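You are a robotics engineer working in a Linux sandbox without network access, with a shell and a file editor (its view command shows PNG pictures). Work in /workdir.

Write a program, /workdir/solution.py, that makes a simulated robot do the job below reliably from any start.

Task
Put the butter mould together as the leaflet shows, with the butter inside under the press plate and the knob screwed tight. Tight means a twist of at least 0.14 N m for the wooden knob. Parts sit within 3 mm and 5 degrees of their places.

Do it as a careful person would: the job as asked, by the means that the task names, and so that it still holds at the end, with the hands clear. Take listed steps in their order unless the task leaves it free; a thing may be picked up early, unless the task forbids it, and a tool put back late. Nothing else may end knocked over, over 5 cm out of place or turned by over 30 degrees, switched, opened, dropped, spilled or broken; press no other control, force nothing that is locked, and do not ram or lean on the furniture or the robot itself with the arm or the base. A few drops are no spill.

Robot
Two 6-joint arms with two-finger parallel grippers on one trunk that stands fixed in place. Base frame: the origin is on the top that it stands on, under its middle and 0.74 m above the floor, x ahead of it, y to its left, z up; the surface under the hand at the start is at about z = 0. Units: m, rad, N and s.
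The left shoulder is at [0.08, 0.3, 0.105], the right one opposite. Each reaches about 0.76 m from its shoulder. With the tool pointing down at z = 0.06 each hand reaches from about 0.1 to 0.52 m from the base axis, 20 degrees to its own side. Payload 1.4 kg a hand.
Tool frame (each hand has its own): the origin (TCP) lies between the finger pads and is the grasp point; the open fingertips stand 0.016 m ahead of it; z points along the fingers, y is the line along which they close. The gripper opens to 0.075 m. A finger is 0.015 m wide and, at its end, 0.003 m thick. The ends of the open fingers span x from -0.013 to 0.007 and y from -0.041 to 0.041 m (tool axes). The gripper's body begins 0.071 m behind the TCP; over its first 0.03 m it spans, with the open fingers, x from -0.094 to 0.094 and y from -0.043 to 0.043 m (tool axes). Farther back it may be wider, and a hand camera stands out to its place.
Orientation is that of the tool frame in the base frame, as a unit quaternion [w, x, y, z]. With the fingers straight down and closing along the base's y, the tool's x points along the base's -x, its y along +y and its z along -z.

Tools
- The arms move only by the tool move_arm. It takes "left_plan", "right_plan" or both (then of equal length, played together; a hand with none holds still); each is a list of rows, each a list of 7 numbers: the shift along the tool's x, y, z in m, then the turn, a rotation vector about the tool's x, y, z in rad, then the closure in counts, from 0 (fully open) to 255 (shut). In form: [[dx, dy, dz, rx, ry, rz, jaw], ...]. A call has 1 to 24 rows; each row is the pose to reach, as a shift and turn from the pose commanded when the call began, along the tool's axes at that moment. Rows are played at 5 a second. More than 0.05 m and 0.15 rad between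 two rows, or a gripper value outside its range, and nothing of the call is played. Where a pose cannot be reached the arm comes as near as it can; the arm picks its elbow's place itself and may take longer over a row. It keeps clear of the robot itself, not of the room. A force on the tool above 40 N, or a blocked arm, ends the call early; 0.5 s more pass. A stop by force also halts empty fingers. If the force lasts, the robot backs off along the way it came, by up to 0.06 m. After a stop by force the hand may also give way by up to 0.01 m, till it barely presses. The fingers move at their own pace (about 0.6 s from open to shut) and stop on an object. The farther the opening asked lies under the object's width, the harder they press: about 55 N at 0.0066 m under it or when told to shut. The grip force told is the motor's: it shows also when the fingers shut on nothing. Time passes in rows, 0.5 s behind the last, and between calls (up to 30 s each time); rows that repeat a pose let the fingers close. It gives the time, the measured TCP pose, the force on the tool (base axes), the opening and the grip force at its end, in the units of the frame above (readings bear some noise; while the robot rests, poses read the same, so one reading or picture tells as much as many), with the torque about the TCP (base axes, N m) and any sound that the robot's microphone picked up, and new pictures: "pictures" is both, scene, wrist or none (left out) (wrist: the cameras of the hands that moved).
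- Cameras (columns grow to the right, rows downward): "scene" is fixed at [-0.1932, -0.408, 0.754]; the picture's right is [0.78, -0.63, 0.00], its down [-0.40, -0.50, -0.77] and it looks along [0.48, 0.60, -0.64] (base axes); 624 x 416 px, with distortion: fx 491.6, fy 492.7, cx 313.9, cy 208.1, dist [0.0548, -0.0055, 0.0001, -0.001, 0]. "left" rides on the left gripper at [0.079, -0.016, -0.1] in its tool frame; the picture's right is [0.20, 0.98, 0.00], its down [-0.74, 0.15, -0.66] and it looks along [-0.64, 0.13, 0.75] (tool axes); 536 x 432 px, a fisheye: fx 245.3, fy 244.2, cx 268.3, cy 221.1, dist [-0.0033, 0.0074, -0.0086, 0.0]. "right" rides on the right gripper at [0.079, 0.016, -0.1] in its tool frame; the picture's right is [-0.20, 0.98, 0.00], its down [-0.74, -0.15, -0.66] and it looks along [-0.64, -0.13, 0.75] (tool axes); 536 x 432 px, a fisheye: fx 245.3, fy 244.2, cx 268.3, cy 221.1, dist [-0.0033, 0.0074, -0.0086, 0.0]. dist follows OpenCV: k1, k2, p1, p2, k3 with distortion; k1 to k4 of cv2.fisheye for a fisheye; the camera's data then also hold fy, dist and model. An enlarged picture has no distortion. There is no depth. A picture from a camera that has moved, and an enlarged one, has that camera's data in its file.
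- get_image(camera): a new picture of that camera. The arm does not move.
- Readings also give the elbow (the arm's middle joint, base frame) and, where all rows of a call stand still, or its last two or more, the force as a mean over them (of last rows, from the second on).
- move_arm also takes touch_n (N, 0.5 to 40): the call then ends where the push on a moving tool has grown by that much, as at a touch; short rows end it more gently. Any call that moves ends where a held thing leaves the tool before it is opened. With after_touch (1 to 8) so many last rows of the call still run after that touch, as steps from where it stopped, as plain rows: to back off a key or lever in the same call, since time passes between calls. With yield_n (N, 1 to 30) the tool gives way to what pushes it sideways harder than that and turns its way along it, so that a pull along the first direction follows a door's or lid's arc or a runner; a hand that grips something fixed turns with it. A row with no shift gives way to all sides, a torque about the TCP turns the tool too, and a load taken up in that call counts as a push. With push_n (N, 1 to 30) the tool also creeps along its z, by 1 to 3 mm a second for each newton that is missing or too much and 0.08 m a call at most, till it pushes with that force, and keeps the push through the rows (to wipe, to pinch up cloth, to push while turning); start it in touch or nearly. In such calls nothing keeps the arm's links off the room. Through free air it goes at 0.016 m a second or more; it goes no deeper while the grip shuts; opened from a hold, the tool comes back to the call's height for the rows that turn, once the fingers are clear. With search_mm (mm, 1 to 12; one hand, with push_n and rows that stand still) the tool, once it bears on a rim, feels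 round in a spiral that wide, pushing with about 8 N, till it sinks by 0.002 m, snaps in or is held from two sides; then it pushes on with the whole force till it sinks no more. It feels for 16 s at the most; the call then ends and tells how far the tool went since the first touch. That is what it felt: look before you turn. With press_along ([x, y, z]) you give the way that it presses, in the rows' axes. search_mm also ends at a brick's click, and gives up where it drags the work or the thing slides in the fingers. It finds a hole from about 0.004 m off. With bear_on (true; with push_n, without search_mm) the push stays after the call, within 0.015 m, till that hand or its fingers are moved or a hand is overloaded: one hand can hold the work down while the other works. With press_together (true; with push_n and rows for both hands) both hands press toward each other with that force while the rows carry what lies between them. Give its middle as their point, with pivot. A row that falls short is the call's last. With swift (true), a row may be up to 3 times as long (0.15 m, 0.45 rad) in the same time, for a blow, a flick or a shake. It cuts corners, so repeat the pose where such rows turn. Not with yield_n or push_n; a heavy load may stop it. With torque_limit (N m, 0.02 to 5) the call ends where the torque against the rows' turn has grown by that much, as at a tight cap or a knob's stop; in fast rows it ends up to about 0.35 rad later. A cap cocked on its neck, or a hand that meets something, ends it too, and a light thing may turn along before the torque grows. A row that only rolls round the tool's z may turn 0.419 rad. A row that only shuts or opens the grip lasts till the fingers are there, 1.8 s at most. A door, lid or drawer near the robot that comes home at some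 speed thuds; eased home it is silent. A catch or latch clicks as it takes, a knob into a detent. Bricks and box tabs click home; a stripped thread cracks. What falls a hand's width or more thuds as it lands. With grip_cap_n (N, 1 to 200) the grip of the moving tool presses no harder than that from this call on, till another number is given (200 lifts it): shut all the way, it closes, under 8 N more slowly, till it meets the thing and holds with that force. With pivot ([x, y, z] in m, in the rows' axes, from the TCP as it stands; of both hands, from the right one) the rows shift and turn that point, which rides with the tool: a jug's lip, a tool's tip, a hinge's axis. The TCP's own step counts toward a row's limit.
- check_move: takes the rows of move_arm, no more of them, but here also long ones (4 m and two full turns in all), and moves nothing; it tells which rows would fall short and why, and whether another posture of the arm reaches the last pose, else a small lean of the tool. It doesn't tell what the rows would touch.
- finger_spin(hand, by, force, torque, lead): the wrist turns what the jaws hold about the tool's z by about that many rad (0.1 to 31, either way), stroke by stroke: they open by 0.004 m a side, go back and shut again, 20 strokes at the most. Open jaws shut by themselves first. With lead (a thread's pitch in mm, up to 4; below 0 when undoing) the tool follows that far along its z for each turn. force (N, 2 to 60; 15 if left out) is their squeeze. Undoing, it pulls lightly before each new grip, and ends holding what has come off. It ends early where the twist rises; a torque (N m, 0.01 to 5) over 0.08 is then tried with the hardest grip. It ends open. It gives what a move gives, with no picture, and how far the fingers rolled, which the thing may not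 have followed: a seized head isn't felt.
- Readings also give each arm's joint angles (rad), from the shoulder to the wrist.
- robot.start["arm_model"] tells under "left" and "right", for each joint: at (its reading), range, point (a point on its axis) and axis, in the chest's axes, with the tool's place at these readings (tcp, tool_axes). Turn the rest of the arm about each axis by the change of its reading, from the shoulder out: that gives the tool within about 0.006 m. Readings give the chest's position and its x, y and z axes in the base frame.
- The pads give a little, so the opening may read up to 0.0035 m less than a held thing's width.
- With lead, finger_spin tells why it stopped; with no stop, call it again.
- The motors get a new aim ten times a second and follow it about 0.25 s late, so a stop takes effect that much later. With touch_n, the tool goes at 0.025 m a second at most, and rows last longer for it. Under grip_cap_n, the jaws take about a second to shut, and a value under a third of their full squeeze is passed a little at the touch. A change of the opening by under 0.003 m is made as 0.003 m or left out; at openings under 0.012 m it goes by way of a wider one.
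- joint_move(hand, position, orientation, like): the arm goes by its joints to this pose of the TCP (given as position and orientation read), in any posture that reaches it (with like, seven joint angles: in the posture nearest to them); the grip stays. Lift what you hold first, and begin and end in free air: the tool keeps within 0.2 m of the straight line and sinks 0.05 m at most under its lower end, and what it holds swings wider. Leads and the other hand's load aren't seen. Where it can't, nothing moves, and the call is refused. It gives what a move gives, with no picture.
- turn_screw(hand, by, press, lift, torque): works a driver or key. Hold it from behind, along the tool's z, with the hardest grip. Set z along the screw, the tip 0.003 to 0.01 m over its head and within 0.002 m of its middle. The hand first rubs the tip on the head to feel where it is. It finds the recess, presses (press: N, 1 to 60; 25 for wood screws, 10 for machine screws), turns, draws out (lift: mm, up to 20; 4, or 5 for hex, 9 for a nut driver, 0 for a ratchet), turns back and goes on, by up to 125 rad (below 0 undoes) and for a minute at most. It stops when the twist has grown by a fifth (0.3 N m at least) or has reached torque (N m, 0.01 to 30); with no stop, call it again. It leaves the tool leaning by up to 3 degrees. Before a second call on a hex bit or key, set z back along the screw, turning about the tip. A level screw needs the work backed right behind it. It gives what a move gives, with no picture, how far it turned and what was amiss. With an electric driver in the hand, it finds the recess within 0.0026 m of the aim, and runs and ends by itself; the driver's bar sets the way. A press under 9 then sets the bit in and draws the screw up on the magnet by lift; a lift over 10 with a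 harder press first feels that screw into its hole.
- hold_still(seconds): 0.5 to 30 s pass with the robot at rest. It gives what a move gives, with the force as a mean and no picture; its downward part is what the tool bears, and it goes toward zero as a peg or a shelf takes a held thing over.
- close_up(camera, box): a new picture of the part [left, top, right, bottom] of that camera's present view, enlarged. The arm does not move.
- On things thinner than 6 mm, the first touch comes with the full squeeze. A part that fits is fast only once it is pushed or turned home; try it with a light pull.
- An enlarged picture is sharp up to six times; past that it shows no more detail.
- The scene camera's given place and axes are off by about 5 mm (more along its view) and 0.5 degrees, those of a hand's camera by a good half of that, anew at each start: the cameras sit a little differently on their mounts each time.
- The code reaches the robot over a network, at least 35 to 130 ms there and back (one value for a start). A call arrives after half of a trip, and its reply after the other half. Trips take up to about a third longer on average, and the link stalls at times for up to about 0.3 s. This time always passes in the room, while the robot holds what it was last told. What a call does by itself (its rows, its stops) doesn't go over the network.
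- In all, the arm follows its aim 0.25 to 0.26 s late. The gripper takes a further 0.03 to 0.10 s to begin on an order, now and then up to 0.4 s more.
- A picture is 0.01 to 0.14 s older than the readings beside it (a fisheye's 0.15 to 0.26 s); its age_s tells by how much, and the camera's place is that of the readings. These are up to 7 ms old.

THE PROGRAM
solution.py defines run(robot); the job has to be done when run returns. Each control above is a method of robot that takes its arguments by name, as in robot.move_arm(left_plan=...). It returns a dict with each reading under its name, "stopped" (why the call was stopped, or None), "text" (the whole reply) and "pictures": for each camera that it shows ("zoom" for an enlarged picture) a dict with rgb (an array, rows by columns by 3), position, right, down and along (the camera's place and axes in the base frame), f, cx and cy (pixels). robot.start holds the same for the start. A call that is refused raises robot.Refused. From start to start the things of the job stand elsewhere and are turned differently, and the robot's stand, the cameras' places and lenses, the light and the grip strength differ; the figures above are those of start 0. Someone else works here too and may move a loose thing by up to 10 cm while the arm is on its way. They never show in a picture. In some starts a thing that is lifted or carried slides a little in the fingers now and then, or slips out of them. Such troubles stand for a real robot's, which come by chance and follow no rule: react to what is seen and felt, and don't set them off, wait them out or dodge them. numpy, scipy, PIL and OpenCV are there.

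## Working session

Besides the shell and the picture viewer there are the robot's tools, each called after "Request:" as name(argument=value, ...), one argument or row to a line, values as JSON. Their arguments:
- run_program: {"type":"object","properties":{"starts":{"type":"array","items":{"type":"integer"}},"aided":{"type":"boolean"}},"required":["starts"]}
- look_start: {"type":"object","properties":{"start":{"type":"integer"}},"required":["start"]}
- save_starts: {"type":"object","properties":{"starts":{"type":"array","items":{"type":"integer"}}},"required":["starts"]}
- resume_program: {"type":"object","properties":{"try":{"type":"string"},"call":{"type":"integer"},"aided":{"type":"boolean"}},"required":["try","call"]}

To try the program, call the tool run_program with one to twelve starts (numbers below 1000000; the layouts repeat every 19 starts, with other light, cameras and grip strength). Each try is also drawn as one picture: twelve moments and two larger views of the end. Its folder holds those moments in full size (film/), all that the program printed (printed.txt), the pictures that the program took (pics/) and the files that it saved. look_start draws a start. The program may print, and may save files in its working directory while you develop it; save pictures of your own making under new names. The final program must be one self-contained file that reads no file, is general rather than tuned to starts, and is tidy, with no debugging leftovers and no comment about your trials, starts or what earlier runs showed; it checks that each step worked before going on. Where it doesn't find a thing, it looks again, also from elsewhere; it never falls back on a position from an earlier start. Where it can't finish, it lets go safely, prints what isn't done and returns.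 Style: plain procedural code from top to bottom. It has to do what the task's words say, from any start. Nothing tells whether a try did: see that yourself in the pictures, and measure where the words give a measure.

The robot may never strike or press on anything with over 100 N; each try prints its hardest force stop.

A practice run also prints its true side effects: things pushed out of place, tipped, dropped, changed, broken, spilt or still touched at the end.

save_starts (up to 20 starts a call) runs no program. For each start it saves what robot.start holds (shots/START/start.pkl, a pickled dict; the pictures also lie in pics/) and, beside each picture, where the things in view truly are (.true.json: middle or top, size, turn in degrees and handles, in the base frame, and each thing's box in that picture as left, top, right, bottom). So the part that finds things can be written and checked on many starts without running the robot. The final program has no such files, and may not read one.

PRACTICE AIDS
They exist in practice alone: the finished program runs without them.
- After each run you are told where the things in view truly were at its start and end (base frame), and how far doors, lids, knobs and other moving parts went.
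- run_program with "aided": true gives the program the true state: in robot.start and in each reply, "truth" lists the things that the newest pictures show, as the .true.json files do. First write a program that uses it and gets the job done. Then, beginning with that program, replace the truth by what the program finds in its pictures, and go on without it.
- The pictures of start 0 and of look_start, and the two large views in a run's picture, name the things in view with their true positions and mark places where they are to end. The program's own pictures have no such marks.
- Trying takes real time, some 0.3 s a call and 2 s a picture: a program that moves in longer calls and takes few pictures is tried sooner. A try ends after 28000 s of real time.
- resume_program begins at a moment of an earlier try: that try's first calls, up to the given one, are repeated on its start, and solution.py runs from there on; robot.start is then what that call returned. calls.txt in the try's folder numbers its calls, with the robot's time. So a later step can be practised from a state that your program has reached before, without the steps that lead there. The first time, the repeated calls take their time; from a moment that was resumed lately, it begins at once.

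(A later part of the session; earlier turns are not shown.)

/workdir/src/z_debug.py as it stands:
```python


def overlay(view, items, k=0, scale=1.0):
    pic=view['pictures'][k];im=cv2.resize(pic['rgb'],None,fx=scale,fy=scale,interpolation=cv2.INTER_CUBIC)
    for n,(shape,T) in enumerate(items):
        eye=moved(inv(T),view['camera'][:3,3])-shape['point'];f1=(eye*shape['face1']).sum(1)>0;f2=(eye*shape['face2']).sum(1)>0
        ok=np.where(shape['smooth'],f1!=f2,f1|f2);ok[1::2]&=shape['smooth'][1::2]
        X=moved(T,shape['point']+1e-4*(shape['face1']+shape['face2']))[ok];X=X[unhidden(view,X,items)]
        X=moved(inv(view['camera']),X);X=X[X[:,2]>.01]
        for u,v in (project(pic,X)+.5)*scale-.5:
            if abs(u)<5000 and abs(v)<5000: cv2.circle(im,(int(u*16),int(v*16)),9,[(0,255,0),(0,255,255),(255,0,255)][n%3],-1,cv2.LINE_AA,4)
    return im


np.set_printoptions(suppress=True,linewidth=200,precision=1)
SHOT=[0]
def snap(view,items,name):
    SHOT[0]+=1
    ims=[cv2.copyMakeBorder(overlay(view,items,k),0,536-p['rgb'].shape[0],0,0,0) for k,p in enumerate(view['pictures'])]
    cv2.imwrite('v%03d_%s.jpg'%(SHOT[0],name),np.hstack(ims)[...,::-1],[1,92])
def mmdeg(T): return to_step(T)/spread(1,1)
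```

```bash
cd /workdir && ls && wc -l src/*.py && cat build.py ed.py
```

```text
build.py
dev
ed.py
mont.py
pics
runs
shots
solution.py
src
start0
tr.py
  250 src/a_shapes.py
  281 src/b_vision.py
   81 src/c_arm.py
  194 src/d_plan.py
  117 src/e_move.py
  169 src/f_survey.py
  200 src/g_task.py
   21 src/z_debug.py
 1313 total
import sys,glob,re
final='--final' in sys.argv
extra=[a for a in sys.argv[1:] if a.endswith('.py')]
src=''.join(open(f).read() for f in sorted(glob.glob('/workdir/src/[a-y]_*.py')))
if final:
    src=''.join(l for l in src.splitlines(True) if not l.rstrip().endswith('#dbg'))
else:
    src+=open('/workdir/src/z_debug.py').read()
for f in extra: src+='\n\n'+open(f).read()
open('/workdir/dev/sol.py' if '--lib' in sys.argv else '/workdir/solution.py','w').write(src)
def sub(f,a,b):
    f='/workdir/src/'+f if not f.startswith('/') else f
    import glob
    if not f.endswith('.py'): f=glob.glob(f+'_*.py')[0]
    s=open(f).read();assert s.count(a)>=1,(f,a);open(f,'w').write(s.replace(a,b))
def between(f,a,b,new):
    import glob
    f=glob.glob('/workdir/src/'+f+'_*.py')[0];s=open(f).read();i=s.index(a);j=s.index(b,i) if b else len(s);open(f,'w').write(s[:i]+new+s[j:])
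```

```bash
cd /workdir && cat src/a_shapes.py src/b_vision.py
```

```text
"""Puts the butter mould together: sides, ends, clamps, butter, press plate, knob.

Every part has an edge model that is fitted to the hand cameras' pictures.  A first
look round finds the parts and calibrates both arms.  Each part is then picked up,
lined up with its place by sight, felt home, and checked before the next one.
Poses are 4 x 4 matrices in the base frame, in metres; shapes are given in millimetres.
"""
import itertools
from types import SimpleNamespace

import cv2
import numpy as np
from scipy.optimize import least_squares
from scipy.spatial import ConvexHull
from scipy.spatial.transform import Rotation

MM = 1e-3
DEG = np.pi / 180
HANDS = ('left', 'right')
RANDOM = np.random.default_rng(0)


class Trouble(Exception):
    """A step did not work out; the text says why."""


# ---------------------------------------------------------------- poses

def pose(rotation=np.eye(3), position=(0, 0, 0)):
    T = np.eye(4)
    T[:3, :3] = rotation
    T[:3, 3] = position
    return T


def shift(x=0.0, y=0.0, z=0.0):
    return pose(position=(x, y, z))


def turn(axis, angle):
    """Rotation(s) about the x, y or z axis (0, 1, 2)."""
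    T = np.tile(np.eye(4), np.shape(angle) + (1, 1))
    i, j = (axis + 1) % 3, (axis + 2) % 3
    T[..., i, i] = T[..., j, j] = np.cos(angle)
    T[..., j, i] = np.sin(angle)
    T[..., i, j] = -np.sin(angle)
    return T


def flat(x, y, z, yaw):
    """Upright pose(s) at a place, turned by yaw."""
    x, y, z, yaw = np.broadcast_arrays(x, y, z, yaw)
    T = turn(2, yaw)
    T[..., :3, 3] = np.stack([x, y, z], -1)
    return T


def inv(T):
    return np.linalg.inv(T)


def moved(T, points):
    return points @ np.swapaxes(T[..., :3, :3], -1, -2) + (T[:3, 3] if T.ndim == 2 else T[..., None, :3, 3])


def from_step(step):
    """Pose from a shift and a rotation vector."""
    return pose(Rotation.from_rotvec(step[3:]).as_matrix(), step[:3])


def to_step(T):
    return np.r_[T[:3, 3], Rotation.from_matrix(T[:3, :3]).as_rotvec()]


def about(point, T):
    """The motion T carried out about a point instead of the origin."""
    return shift(*point) @ T @ shift(*-np.asarray(point))


def unit(v):
    return v / (np.linalg.norm(v, axis=-1, keepdims=True) + 1e-12)


def yaw_of(T):
    return np.arctan2(T[1, 0] - T[0, 1], T[0, 0] + T[1, 1])


def lean_of(T):
    return np.arccos(np.clip(T[2, 2], -1, 1))


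# ---------------------------------------------------------------- shapes
# A shape holds samples of its edges (point, direction, the normals of the two faces
# that meet there, length, colour) and the convex pieces that it is made of.

# Mean and spread of each material: log brightness, log red/green, log green/blue,
# all taken against the table top's own.
COLOURS = {
    'table': ((-0.1, 0.0, 0.0), (0.4, 0.03, 0.04)),
    'wood': ((0.0, 0.1, 0.2), (0.45, 0.05, 0.065)),
    'walnut': ((-0.7, 0.15, 0.04), (0.45, 0.08, 0.1)),
    'red': ((-0.65, 0.78, -0.03), (0.5, 0.22, 0.12)),
    'yellow': ((0.3, -0.02, 0.47), (0.35, 0.05, 0.13)),
    'slate': ((-0.5, -0.22, -0.23), (0.4, 0.045, 0.05)),
    'white': ((0.45, -0.11, -0.09), (0.3, 0.04, 0.06)),
    'black': ((-1.5, -0.18, -0.22), (0.4, 0.07, 0.09)),
}
COLOUR = {name: i for i, name in enumerate(COLOURS)}
EDGE_KEYS = ('point', 'along', 'face1', 'face2', 'length', 'smooth', 'colour')


def make_shape(edges, pieces):
    shape = {key: np.array(values) for key, values in zip(EDGE_KEYS, zip(*edges))}
    shape['pieces'] = pieces
    return with_planes(shape)


def with_planes(shape):
    planes = [np.unique(ConvexHull(piece).equations.round(7), axis=0) for piece in shape['pieces']]
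    shape['planes'] = np.vstack(planes)
    shape['first'] = np.cumsum([0] + [len(p) for p in planes[:-1]])
    shape['corners'] = np.vstack(shape['pieces'])
    return shape


def box_corners(box):
    return np.array(list(itertools.product(*np.reshape(box, (3, 2))))) * MM


def mirrored(x0, x1, y0, y1, z0, z1):
    """A box with its mirror images in x and y."""
    return list({(*sorted((a * x0, a * x1)), *sorted((b * y0, b * y1)), z0, z1)
                 for a in (1, -1) for b in (1, -1)})


def joined_boxes(boxes, colour):
    """The shape that some boxes (x0, x1, y0, y1, z0, z1) make together."""
    spans = np.reshape(boxes, (-1, 3, 2)).astype(float)
    grid = [np.unique(spans[:, axis]) for axis in range(3)]
    cells = np.stack(np.meshgrid(*[(g[1:] + g[:-1]) / 2 for g in grid], indexing='ij'), -1)[..., None, :]
    full = np.pad(((cells > spans[..., 0]) & (cells < spans[..., 1])).all(-1).any(-1), 1)
    edges = []
    for a in range(3):
        b, c = (a + 1) % 3, (a + 2) % 3
        for j, k in itertools.product(range(len(grid[b])), range(len(grid[c]))):
            round_line = full.transpose(a, b, c)[1:-1, j:j + 2, k:k + 2].reshape(-1, 4)
            i = 0
            for filled, run in itertools.groupby(map(tuple, round_line)):
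                n = len(list(run))
                begin, end = grid[a][i] + 0.7, grid[a][i + n] - 0.7
                i += n
                if sum(filled) in (1, 3):
                    out = np.array(filled, float) @ [[1, 1], [1, -1], [-1, 1], [-1, -1]]
                    count = max(1, round((end - begin) / 1.5))
                    for s in begin + (np.arange(count) + 0.5) * (end - begin) / count:
                        point = np.roll([s, grid[b][j], grid[c][k]], a) * MM
                        edges.append((point, np.eye(3)[a], np.eye(3)[b] * out[0], np.eye(3)[c] * out[1],
                                      (end - begin) / count * MM, False, COLOUR[colour]))
    return make_shape(edges, [box_corners(box) for box in boxes])


def turned(profile, rims, colour):
    """A shape of revolution about z from its (radius, height) profile; rims lists its sharp corners."""
    profile = np.array([(0, profile[0][1]), *profile, (0, profile[-1][1])]) * MM
    slopes = unit(np.diff(profile, axis=0))
    normals = [np.array([dz, 0, -dr]) for dr, dz in slopes]
    step = 6 * DEG
    edges = []
    for i in rims:
        radius, z = profile[i + 1]
        for R in turn(2, np.arange(60) * step)[:, :3, :3]:
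            edges.append((R @ [radius, 0, z], R[:, 1], R @ normals[i], R @ normals[i + 1],
                          radius * step, False, COLOUR[colour]))
    pieces = []
    half = turn(2, step / 2)[:3, :3]
    for i in range(1, len(profile) - 2):
        length = np.linalg.norm(profile[i + 1] - profile[i])
        count = max(1, round(length / (2 * MM)))
        for R in turn(2, np.arange(60) * step)[:, :3, :3]:
            for s in (np.arange(count) + 0.5) / count:
                radius, z = profile[i] + s * (profile[i + 1] - profile[i])
                edges.append((R @ [radius, 0, z], R @ [slopes[i, 0], 0, slopes[i, 1]], R @ half @ normals[i],
                              R @ half.T @ normals[i], length / count, True, COLOUR[colour]))
        pieces.append(np.array([R @ [radius, 0, z] for radius, z in profile[i:i + 2]
                                for R in turn(2, np.arange(12) * 30 * DEG)[:, :3, :3]]))
    return make_shape(edges, pieces)


def combined(members):
    """One rigid shape from (shape, pose) pairs."""
    shape = {key: np.concatenate([s[key] for s, _ in members]) for key in ('length', 'smooth', 'colour')}
    shape['point'] = np.vstack([moved(T, s['point']) for s, T in members])
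    for key in ('along', 'face1', 'face2'):
        shape[key] = np.vstack([s[key] @ T[:3, :3].T for s, T in members])
    shape['pieces'] = [moved(T, piece) for s, T in members for piece in s['pieces']]
    return with_planes(shape)


def slotted_board(x, y, z, floor, slot_x, slot_y0, slot_y1, colour):
    """A board with two slots along x."""
    return joined_boxes([(-x, x, -y, y, 0, floor), (-x, x, -slot_y0, slot_y0, 0, z)]
                        + mirrored(-x, x, slot_y1, y, 0, z) + mirrored(slot_x, x, -y, y, 0, z), colour)


# Each part's origin is the middle of its foot; x runs along it, the fingers close along y.
# A side has its grooves on the +y face.
SHAPES = {
    'base': slotted_board(120, 62, 22, 12, 100.4, 27.6, 42.4, 'wood'),
    'side holder': slotted_board(115, 55, 24, 10, 101, 22.1, 37.9, 'slate'),
    'end holder': slotted_board(45, 55, 24, 10, 33.6, 22.8, 37.2, 'slate'),
    'side': joined_boxes([(-100, 100, -7, 2, 0, 64), (-77.6, 77.6, -7, 2, 0, 70), (-59.6, 59.6, -7, 7, 0, 70)]
                         + mirrored(72.6, 100, -7, 7, 0, 64) + mirrored(72.6, 77.6, -7, 7, 0, 70)
                         + mirrored(93.2, 100, -7, 7, 0, 70), 'wood'),
    'end': joined_boxes([(-32.5, 32.5, -6, 6, 0, 60)], 'wood'),
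    'clamp': joined_boxes([(-55, 55, -7, 7, 25, 40)] + mirrored(43, 55, -7, 7, 0, 40), 'walnut'),
    'butter': joined_boxes([(-57, 57, -25, 25, 0, 50)], 'yellow'),
    'plate': combined([(joined_boxes([(-59, 59, -27, 27, 0, 18)], 'wood'), np.eye(4)),
                       (turned([(4, 18), (4, 32)], (0, 1), 'yellow'), np.eye(4))]),
    'knob': turned([(13, 0), (12.5, 6), (9, 14), (16, 20), (16, 33), (12, 38)], (0, 3, 4, 5), 'red'),
}
SHAPES['dish'] = joined_boxes([(-80, 80, -50, 50, 0, 4)], 'white')
IN_HOLDER = (shift(0, -0.03, 0.01), shift(0, 0.03, 0.01))
for board in ('side', 'end'):
    SHAPES[board + 's'] = combined([(SHAPES[board + ' holder'], np.eye(4))] + [(SHAPES[board], T) for T in IN_HOLDER])


def hand_shape(width):
    """The fingers and the gripper's body in the tool frame, for an opening."""
    finger = np.array([(x, y, z) for xs, ys, z in (((-7, 6), (0, 3), 16), ((-15, 7), (0, 5.5), -4),
                                                   ((-62, 9), (0, 23), -54), ((-75, 9), (0, 24), -70))
                       for x in xs for y in ys]) * MM + (0, width / 2, 0)
    return with_planes({'pieces': [finger, finger * (1, -1, 1), box_corners((-85, 9, -48, 48, -100, -64))]})


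def hidden_by(shape, points, eye):
    """Which points (in the shape's frame) the shape hides from the eye."""
    normals, offsets = shape['planes'][:, :3], shape['planes'][:, 3]
    height = points @ normals.T + offsets
    rate = (eye @ normals.T + offsets) - height
    rate[np.abs(rate) < 1e-12] = 1e-12
    t = -height / rate
    enter = np.maximum.reduceat(np.where(rate < 0, t, 0), shape['first'], axis=1)
    leave = np.minimum.reduceat(np.where(rate > 0, t, 1), shape['first'], axis=1)
    return (np.maximum(enter, 0) < np.minimum(leave, 1)).any(1)


def gap_to(shape, points):
    """Roughly how far each point (in the shape's frame) lies outside the shape."""
    height = points @ shape['planes'][:, :3].T + shape['planes'][:, 3]
    return np.maximum.reduceat(height, shape['first'], axis=-1).min(-1)


# ---------------------------------------------------------------- pictures
# A view holds the pictures taken from one place (the whole one first, then enlarged
# ones), the camera's pose, and the shapes with poses that may hide things from it.

def camera_pose(picture):
    u, _, vt = np.linalg.svd(np.c_[picture['right'], picture['down'], picture['along']])
    return pose(u @ vt, picture['position'])


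def project(picture, points):
    """Pixels of points given in the camera's frame."""
    x, y, z = points[..., 0], points[..., 1], points[..., 2]
    if picture.get('model') == 'fisheye':
        radius = np.hypot(x, y) + 1e-12
        angle = np.arctan2(radius, z)
        scale = angle * np.polyval([*picture['dist'][::-1], 1], angle ** 2) / radius
        x, y = x * scale, y * scale
    else:
        x, y = x / np.maximum(z, 1e-3), y / np.maximum(z, 1e-3)
        if picture.get('model'):
            k1, k2, p1, p2, k3 = picture['dist']
            r2 = np.minimum(x * x + y * y, 2)
            scale = 1 + r2 * (k1 + r2 * (k2 + r2 * k3))
            x, y = x * scale + 2 * p1 * x * y + p2 * (r2 + 2 * x * x), y * scale + 2 * p2 * x * y + p1 * (r2 + 2 * y * y)
    return np.stack([picture['f'] * x + picture['cx'], picture.get('fy', picture['f']) * y + picture['cy']], -1)


def in_picture(picture, pixels, margin=3):
    rows, columns = picture['rgb'].shape[:2]
    u, v = pixels[..., 0], pixels[..., 1]
    inside = (u > margin) & (v > margin) & (u < columns - 1 - margin) & (v < rows - 1 - margin)
    if picture.get('model') == 'fisheye':
        inside &= np.hypot(u - picture['cx'], v - picture['cy']) < columns / 2 - 6 - margin
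    return inside


def sample(image, pixels):
    pixels = pixels.astype(np.float32)
    return cv2.remap(image, pixels[..., 0], pixels[..., 1], cv2.INTER_LINEAR, borderMode=cv2.BORDER_REPLICATE)


def tints(picture):
    """Log brightness and the two log colour ratios of each pixel."""
    if 'tints' not in picture:
        light = np.log(cv2.GaussianBlur(picture['rgb'].astype(np.float32), (0, 0), 0.8) + 4)
        picture['tints'] = np.dstack([light.mean(2), light[..., 0] - light[..., 1], light[..., 1] - light[..., 2]])
    return picture['tints']


def table_tint(views):
    """The commonest warm tint on the work top, as these views of one camera show it."""
    spots = np.stack(np.meshgrid(np.arange(0.08, 0.58, 0.01), np.arange(-0.55, 0.7, 0.01), [0]), -1).reshape(-1, 3)
    seen = []
    for view in views:
        picture = view['pictures'][0]
        pixels = project(picture, moved(inv(view['camera']), spots))
        seen.append(sample(tints(picture), pixels[None, in_picture(picture, pixels)])[0])
    seen = np.vstack(seen)
    seen = seen[(seen[:, 1] > 0.04) & (seen[:, 0] > 3.3)]
    bins = np.arange(0, 0.6, 0.01)
    counts = cv2.GaussianBlur(np.histogram2d(seen[:, 1], seen[:, 2], [bins, bins])[0], (0, 0), 2)
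    mode = bins[list(np.unravel_index(counts.argmax(), counts.shape))] + 0.005
    return np.median(seen[(np.abs(seen[:, 1:] - mode) < 0.04).all(1)], 0)


def materials(view, picture):
    """For each pixel, how likely each of the materials is."""
    if 'materials' not in picture:
        tint = tints(picture) - np.float32(view['arm'].table)
        odds = np.array([(1 + cv2.transform(((tint - np.float32(mean)) / np.float32(spread)) ** 2, np.ones((1, 3))) / 8)
                         ** np.float32(-5.5) / np.float32(np.prod(spread)) for mean, spread in COLOURS.values()])
        picture['materials'] = odds / (odds.sum(0) + np.float32(1e-3))
    return picture['materials']


def material_at(maps, colour, pixels):
    u = np.clip(pixels[..., 0] + 0.5, 0, maps.shape[2] - 1).astype(int)
    v = np.clip(pixels[..., 1] + 0.5, 0, maps.shape[1] - 1).astype(int)
    return maps[colour, v, u]


def unhidden(view, points, others):
    """Which points (in the base frame) neither the hand nor the other things hide."""
    free = np.ones(len(points), bool)
    for shape, T in list(others) + view['screens']:
        back = inv(T)
        free[free] = ~hidden_by(shape, moved(back, points[free]), moved(back, view['camera'][:3, 3]))
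    return free


# ---------------------------------------------------------------- fitting shapes to pictures

def edge_marks(view, pictures, shape, T, others, reach):
    """Looks across each visible edge of the shape, in the sharpest picture that shows it.

    Gives, for each sample, how a small step of the shape moves it across its edge (in
    pixels), and the offsets and strengths of the picture's edges within reach pixels.
    """
    in_camera = inv(view['camera']) @ T
    to_eye = inv(in_camera)[:3, 3] - shape['point']
    front1, front2 = (to_eye * shape['face1']).sum(1) > 0, (to_eye * shape['face2']).sum(1) > 0
    index = np.nonzero(np.where(shape['smooth'], front1 != front2, front1 | front2))[0]
    points = moved(in_camera, shape['point'][index])
    ahead = points + 1e-4 * shape['along'][index] @ in_camera[:3, :3].T
    best, scale = np.full(len(index), -1), np.zeros(len(index))
    for k, picture in enumerate(pictures):
        pixels = project(picture, points)
        stretch = np.linalg.norm(project(picture, ahead) - pixels, axis=1) / 1e-4
        better = in_picture(picture, pixels) & (points[:, 2] > 0.01) & (stretch > scale)
        best[better], scale[better] = k, stretch[better]
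    run = np.cumsum(scale * shape['length'][index])
    spacing = max(4.0, run[-1] / 900)
    keep = (best >= 0) & (np.diff(run // spacing, prepend=0) > 0)
    outward = shape['face1'][index] + shape['face2'][index]
    keep[keep] = unhidden(view, moved(T, shape['point'][index] + 1e-4 * outward)[keep], [(shape, T), *others])
    marks = []
    for k, picture in enumerate(pictures):
        mine = keep & (best == k)
        if not mine.any():
            continue
        i = index[mine]
        pixels = project(picture, points[mine])
        slope = np.stack([project(picture, points[mine] + 1e-5 * axis) - pixels for axis in in_camera[:3, :3].T], -1) / 1e-5
        tangent = unit(np.einsum('nij,nj->ni', slope, shape['along'][i]))
        normal = np.c_[-tangent[:, 1], tangent[:, 0]]
        normal *= np.where(np.einsum('ni,nij,nj->n', normal, slope, outward[mine]) < 0, -1, 1)[:, None]
        across = np.einsum('ni,nij->nj', normal, slope)
        offsets = np.arange(-reach - 4, reach + 4.1, 0.5)
        line = pixels[:, None] + offsets[:, None] * normal[:, None]
        if 'light' not in picture:
            picture['light'] = np.log(cv2.GaussianBlur(picture['rgb'].astype(np.float32), (0, 0), 0.6) + 12)
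        light = sum(sample(picture['light'], line + s * tangent[:, None]) for s in (-2.2, -0.7, 0.7, 2.2)) / 4
        change = np.linalg.norm(light[:, 9:-7] - light[:, 7:-9], axis=-1)
        before, middle, after = change[:, :-2], change[:, 1:-1], change[:, 2:]
        floor = 0.035 ** 2 + (4 * np.percentile(change, 25)) ** 2
        own = material_at(materials(view, picture), shape['colour'][i][:, None], line)
        sums = np.cumsum(own, axis=1)
        inside, outside = (sums[:, 7:-11] - sums[:, 1:-17]) / 6, (sums[:, 16:-2] - sums[:, 10:-8]) / 6
        outline = (front1 != front2)[i][:, None]
        strength = middle ** 2 / (middle ** 2 + floor) * (middle >= before) * (middle > after)
        weight = strength * np.where(outline, 0.15 + 0.35 * inside + 0.5 * inside * (1 - outside), 0.15 + 0.35 * inside)
        place = offsets[9:-9] + 0.25 * (before - after) / np.minimum(before - 2 * middle + after, -1e-9)
        top = np.argsort(-weight, axis=1)[:, :5]
        marks.append((np.c_[across, np.cross(shape['point'][i], across)],
                      *(np.take_along_axis(a, top, 1) for a in (place, weight, strength * (0.3 + 0.7 * inside)))))
    return [np.vstack(part) for part in zip(*marks)]


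def settle(marks, steps, prior, origin, blurs):
    """Draws each trial step toward the nearest edges; gives the steps, their scores and information."""
    across, place, weight, _ = marks
    for blur in blurs:
        miss = place - (steps @ across.T)[..., None]
        match = weight * np.exp(-0.5 * (miss / blur) ** 2)
        share = match / (match.sum(-1, keepdims=True) + 0.12)
        noise = 2 * max(blur, 0.8) ** 2
        information = (across.T * share.sum(-1)[:, None]) @ across / noise
        pull = (share * miss).sum(-1) @ across / noise + (origin - steps) @ prior
        steps = steps + np.linalg.solve(information + prior, pull[..., None])[..., 0]
    scores = match.max(-1).sum(-1) - 0.5 * ((steps - origin) @ prior * (steps - origin)).sum(-1)
    return steps, scores, information


def fit(view, shape, guess, spread, others=(), search=True):
    """Fits a shape's pose to a view.

    spread is how far the guess may be off: three shifts and three turns along the shape's
    own axes.  Gives the pose, the share of its edges that the pictures bear out, the
    number of edge samples and the information that they give.
    """
    prior = np.diag(np.asarray(spread, float) ** -2)
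    T = guess
    whole = view['pictures'][:1]
    rounds = [(whole, 18, 2.5), (whole, 7, 1.2)] if search else []
    rounds += [(whole, 3, 0)] + [(view['pictures'], 5, 0)] * (1 + (len(view['pictures']) > 1))
    for pictures, reach, blur in rounds:
        marks = edge_marks(view, pictures, shape, T, others, reach)
        if not marks or len(marks[0]) < 15:
            return {'pose': guess, 'match': 0.0, 'count': 0}
        across, place, weight, strength = marks
        origin = to_step(inv(T) @ guess)
        steps = np.zeros((1, 6))
        if blur:
            width = np.linalg.cholesky(inv(prior + across.T @ across / len(across) / (0.45 * reach) ** 2))
            steps = np.r_[steps, RANDOM.normal(size=(700, 6)) @ width.T * RANDOM.uniform(0.2, 1, (700, 1))]
            miss = np.float32(place[::2]) - np.float32(steps @ across[::2].T)[..., None]
            scores = (np.float32(weight[::2]) / (1 + (miss / np.float32(blur)) ** 2)).max(-1).sum(-1)
            steps = steps[np.r_[0, np.argsort(-scores)[:15]]]
        blurs = [b for b in (3, 2.5, 2, 1.6) if b <= 1.4 * blur] + [1.4, 1.2, 1, 0.9, 0.8, 0.8]
        steps, scores, information = settle(marks, steps, prior, origin, blurs)
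        best = scores.argmax()
        T = T @ from_step(steps[best])
    miss = place - (across @ steps[best])[:, None]
    match = (strength * np.exp(-0.5 * (miss / 1.2) ** 2)).max(1).mean()
    return {'pose': T, 'match': match, 'count': len(across), 'information': information[best]}


def outline_maps(view, others):
    """Blurred materials of the view's whole picture, and where the hand and the other things leave it clear."""
    picture = view['pictures'][0]
    clear = in_picture(picture, np.stack(np.indices(picture['rgb'].shape[:2])[::-1], -1)).astype(np.uint8)
    for shape, T in view['screens'] + list(others):
        for piece in shape['pieces']:
            points = moved(inv(view['camera']) @ T, piece[::len(piece) // 17 + 1])
            mixed = (points[:, None] + np.linspace(0, 1, 5)[:, None, None, None] * (points - points[:, None])).reshape(-1, 3)
            pixels = project(picture, mixed[mixed[:, 2] > 0])
            if len(pixels):
                cv2.fillConvexPoly(clear, cv2.convexHull(np.clip(pixels, -2000, 2000).astype(np.int32)), 0)
    return np.array([cv2.GaussianBlur(m, (0, 0), 1.2) for m in materials(view, picture)] + [clear], np.float32)


def outline_scores(views, shape, poses, depth):
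    """How well the shape's colour fills its outline, and ends there, at each of the poses."""
    sharp = np.nonzero(~shape['smooth'])[0]
    run = np.cumsum(shape['length'][sharp])
    i = sharp[np.searchsorted(run, (np.arange(130) + 0.5) / 130 * run[-1])]
    point, along, face1, face2, colour = (shape[key][i] for key in ('point', 'along', 'face1', 'face2', 'colour'))
    gained, seen, most = np.zeros((3, len(poses)))
    for view, maps in views:
        picture = view['pictures'][0]
        in_camera = inv(view['camera']) @ poses
        to_eye = inv(in_camera)[:, None, :3, 3] - point
        h, s = np.nonzero(((to_eye * face1).sum(-1) > 0) != ((to_eye * face2).sum(-1) > 0))
        out = np.cross(along[s], unit(to_eye[h, s]))
        length = np.linalg.norm(out, axis=1)
        out = unit(out) * np.sign((out * (face1 + face2)[s]).sum(1))[:, None] * depth
        pair = project(picture, moved(in_camera[h], point[s, None] + out[:, None] * [[-1], [1]]))
        near = np.minimum(1, picture['f'] / 900 / np.linalg.norm(to_eye[h, s], axis=1)) ** 2
        clear = length * material_at(maps, -1, pair).min(1)
        inside, outside = material_at(maps, colour[s, None], pair).T
        paper = material_at(maps, COLOUR['white'], pair[:, 1]) * (colour[s] != COLOUR['yellow'])
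        whole = np.bincount(h, length, len(poses)) + 1e-9
        gained += np.bincount(h, near * clear * (inside * (1 - paper) - outside), len(poses)) / whole
        seen += np.bincount(h, near * clear, len(poses)) / whole
        most = np.maximum(most, np.bincount(h, near, len(poses)) / (np.bincount(h, minlength=len(poses)) + 1e-9))
    return gained / np.maximum(seen, 0.6 * most + 1e-3)


def find(views, shape, rest, area, others=(), count=3, period=np.pi, wobble=0.0):
    """The likeliest poses, with scores, of a shape that lies in the pose rest, moved and turned on the table.

    area is (x0, x1, y0, y1); wobble (rad) is how far the cameras may be off level.
    """
    views = [(view, outline_maps(view, others)) for view in views]
    middles = moved(rest, np.array([piece.mean(0) for piece in shape['pieces']]))
    own = np.unique(shape['colour'])
    spots = np.stack(np.meshgrid(np.arange(*area[:2], 0.007), np.arange(*area[2:], 0.007)), -1).reshape(-1, 2)
    yaws = np.arange(0, period, 7.5 * DEG)
    probes = moved(rest, shape['point'][::len(shape['point']) // 14 + 1])
    probes += 0.25 * (middles[np.linalg.norm(probes[:, None] - middles, axis=-1).argmin(1)] - probes)

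    def filled(points):
        total, weight = np.zeros((2, len(points)))
        for view, maps in views:
            pixels = project(view['pictures'][0], moved(inv(view['camera']), points))
            clear = material_at(maps, -1, pixels)
            total += (sum(material_at(maps, c, pixels) for c in own) * clear).sum(1)
            weight += clear.sum(1)
        return total / np.maximum(weight, 0.5 * points.shape[1])

    top = moved(rest, shape['corners'])[:, 2].max()
    column = np.c_[spots, np.zeros(len(spots))][:, None] + np.linspace(0.1, 0.9, 5)[:, None] * (0, 0, top)
    spots = spots[filled(column) > 0.08]
    if not len(spots):
        return []
    poses = flat(spots[:, :1], spots[:, 1:], 0, yaws).reshape(-1, 4, 4)
    poses = poses[np.argsort(-filled(moved(poses, probes)))[:1500]] @ rest
    scores = outline_scores(views, shape, poses, 0.006)
    found = []
    while len(found) < count and scores.max() > 0.1:
        T = poses[scores.argmax()]
        scores[np.linalg.norm(poses[:, :3, 3] - T[:3, 3], axis=1) < 0.03] = 0
        for size in (1, 0.7, 0.4, 0.2):
            steps = RANDOM.normal(size=(50, 6)) * size * [0.004, 0.004, 0.1 * wobble, wobble, wobble, 0.05]
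            tried = np.array([T] + [about(T[:3, 3], from_step(step)) @ T for step in steps])
            score = outline_scores(views, shape, tried, 0.003 + 0.002 * size)
            T = tried[score.argmax()]
        found.append((score.max(), T))
    return sorted(found, key=lambda pair: -pair[0])
```

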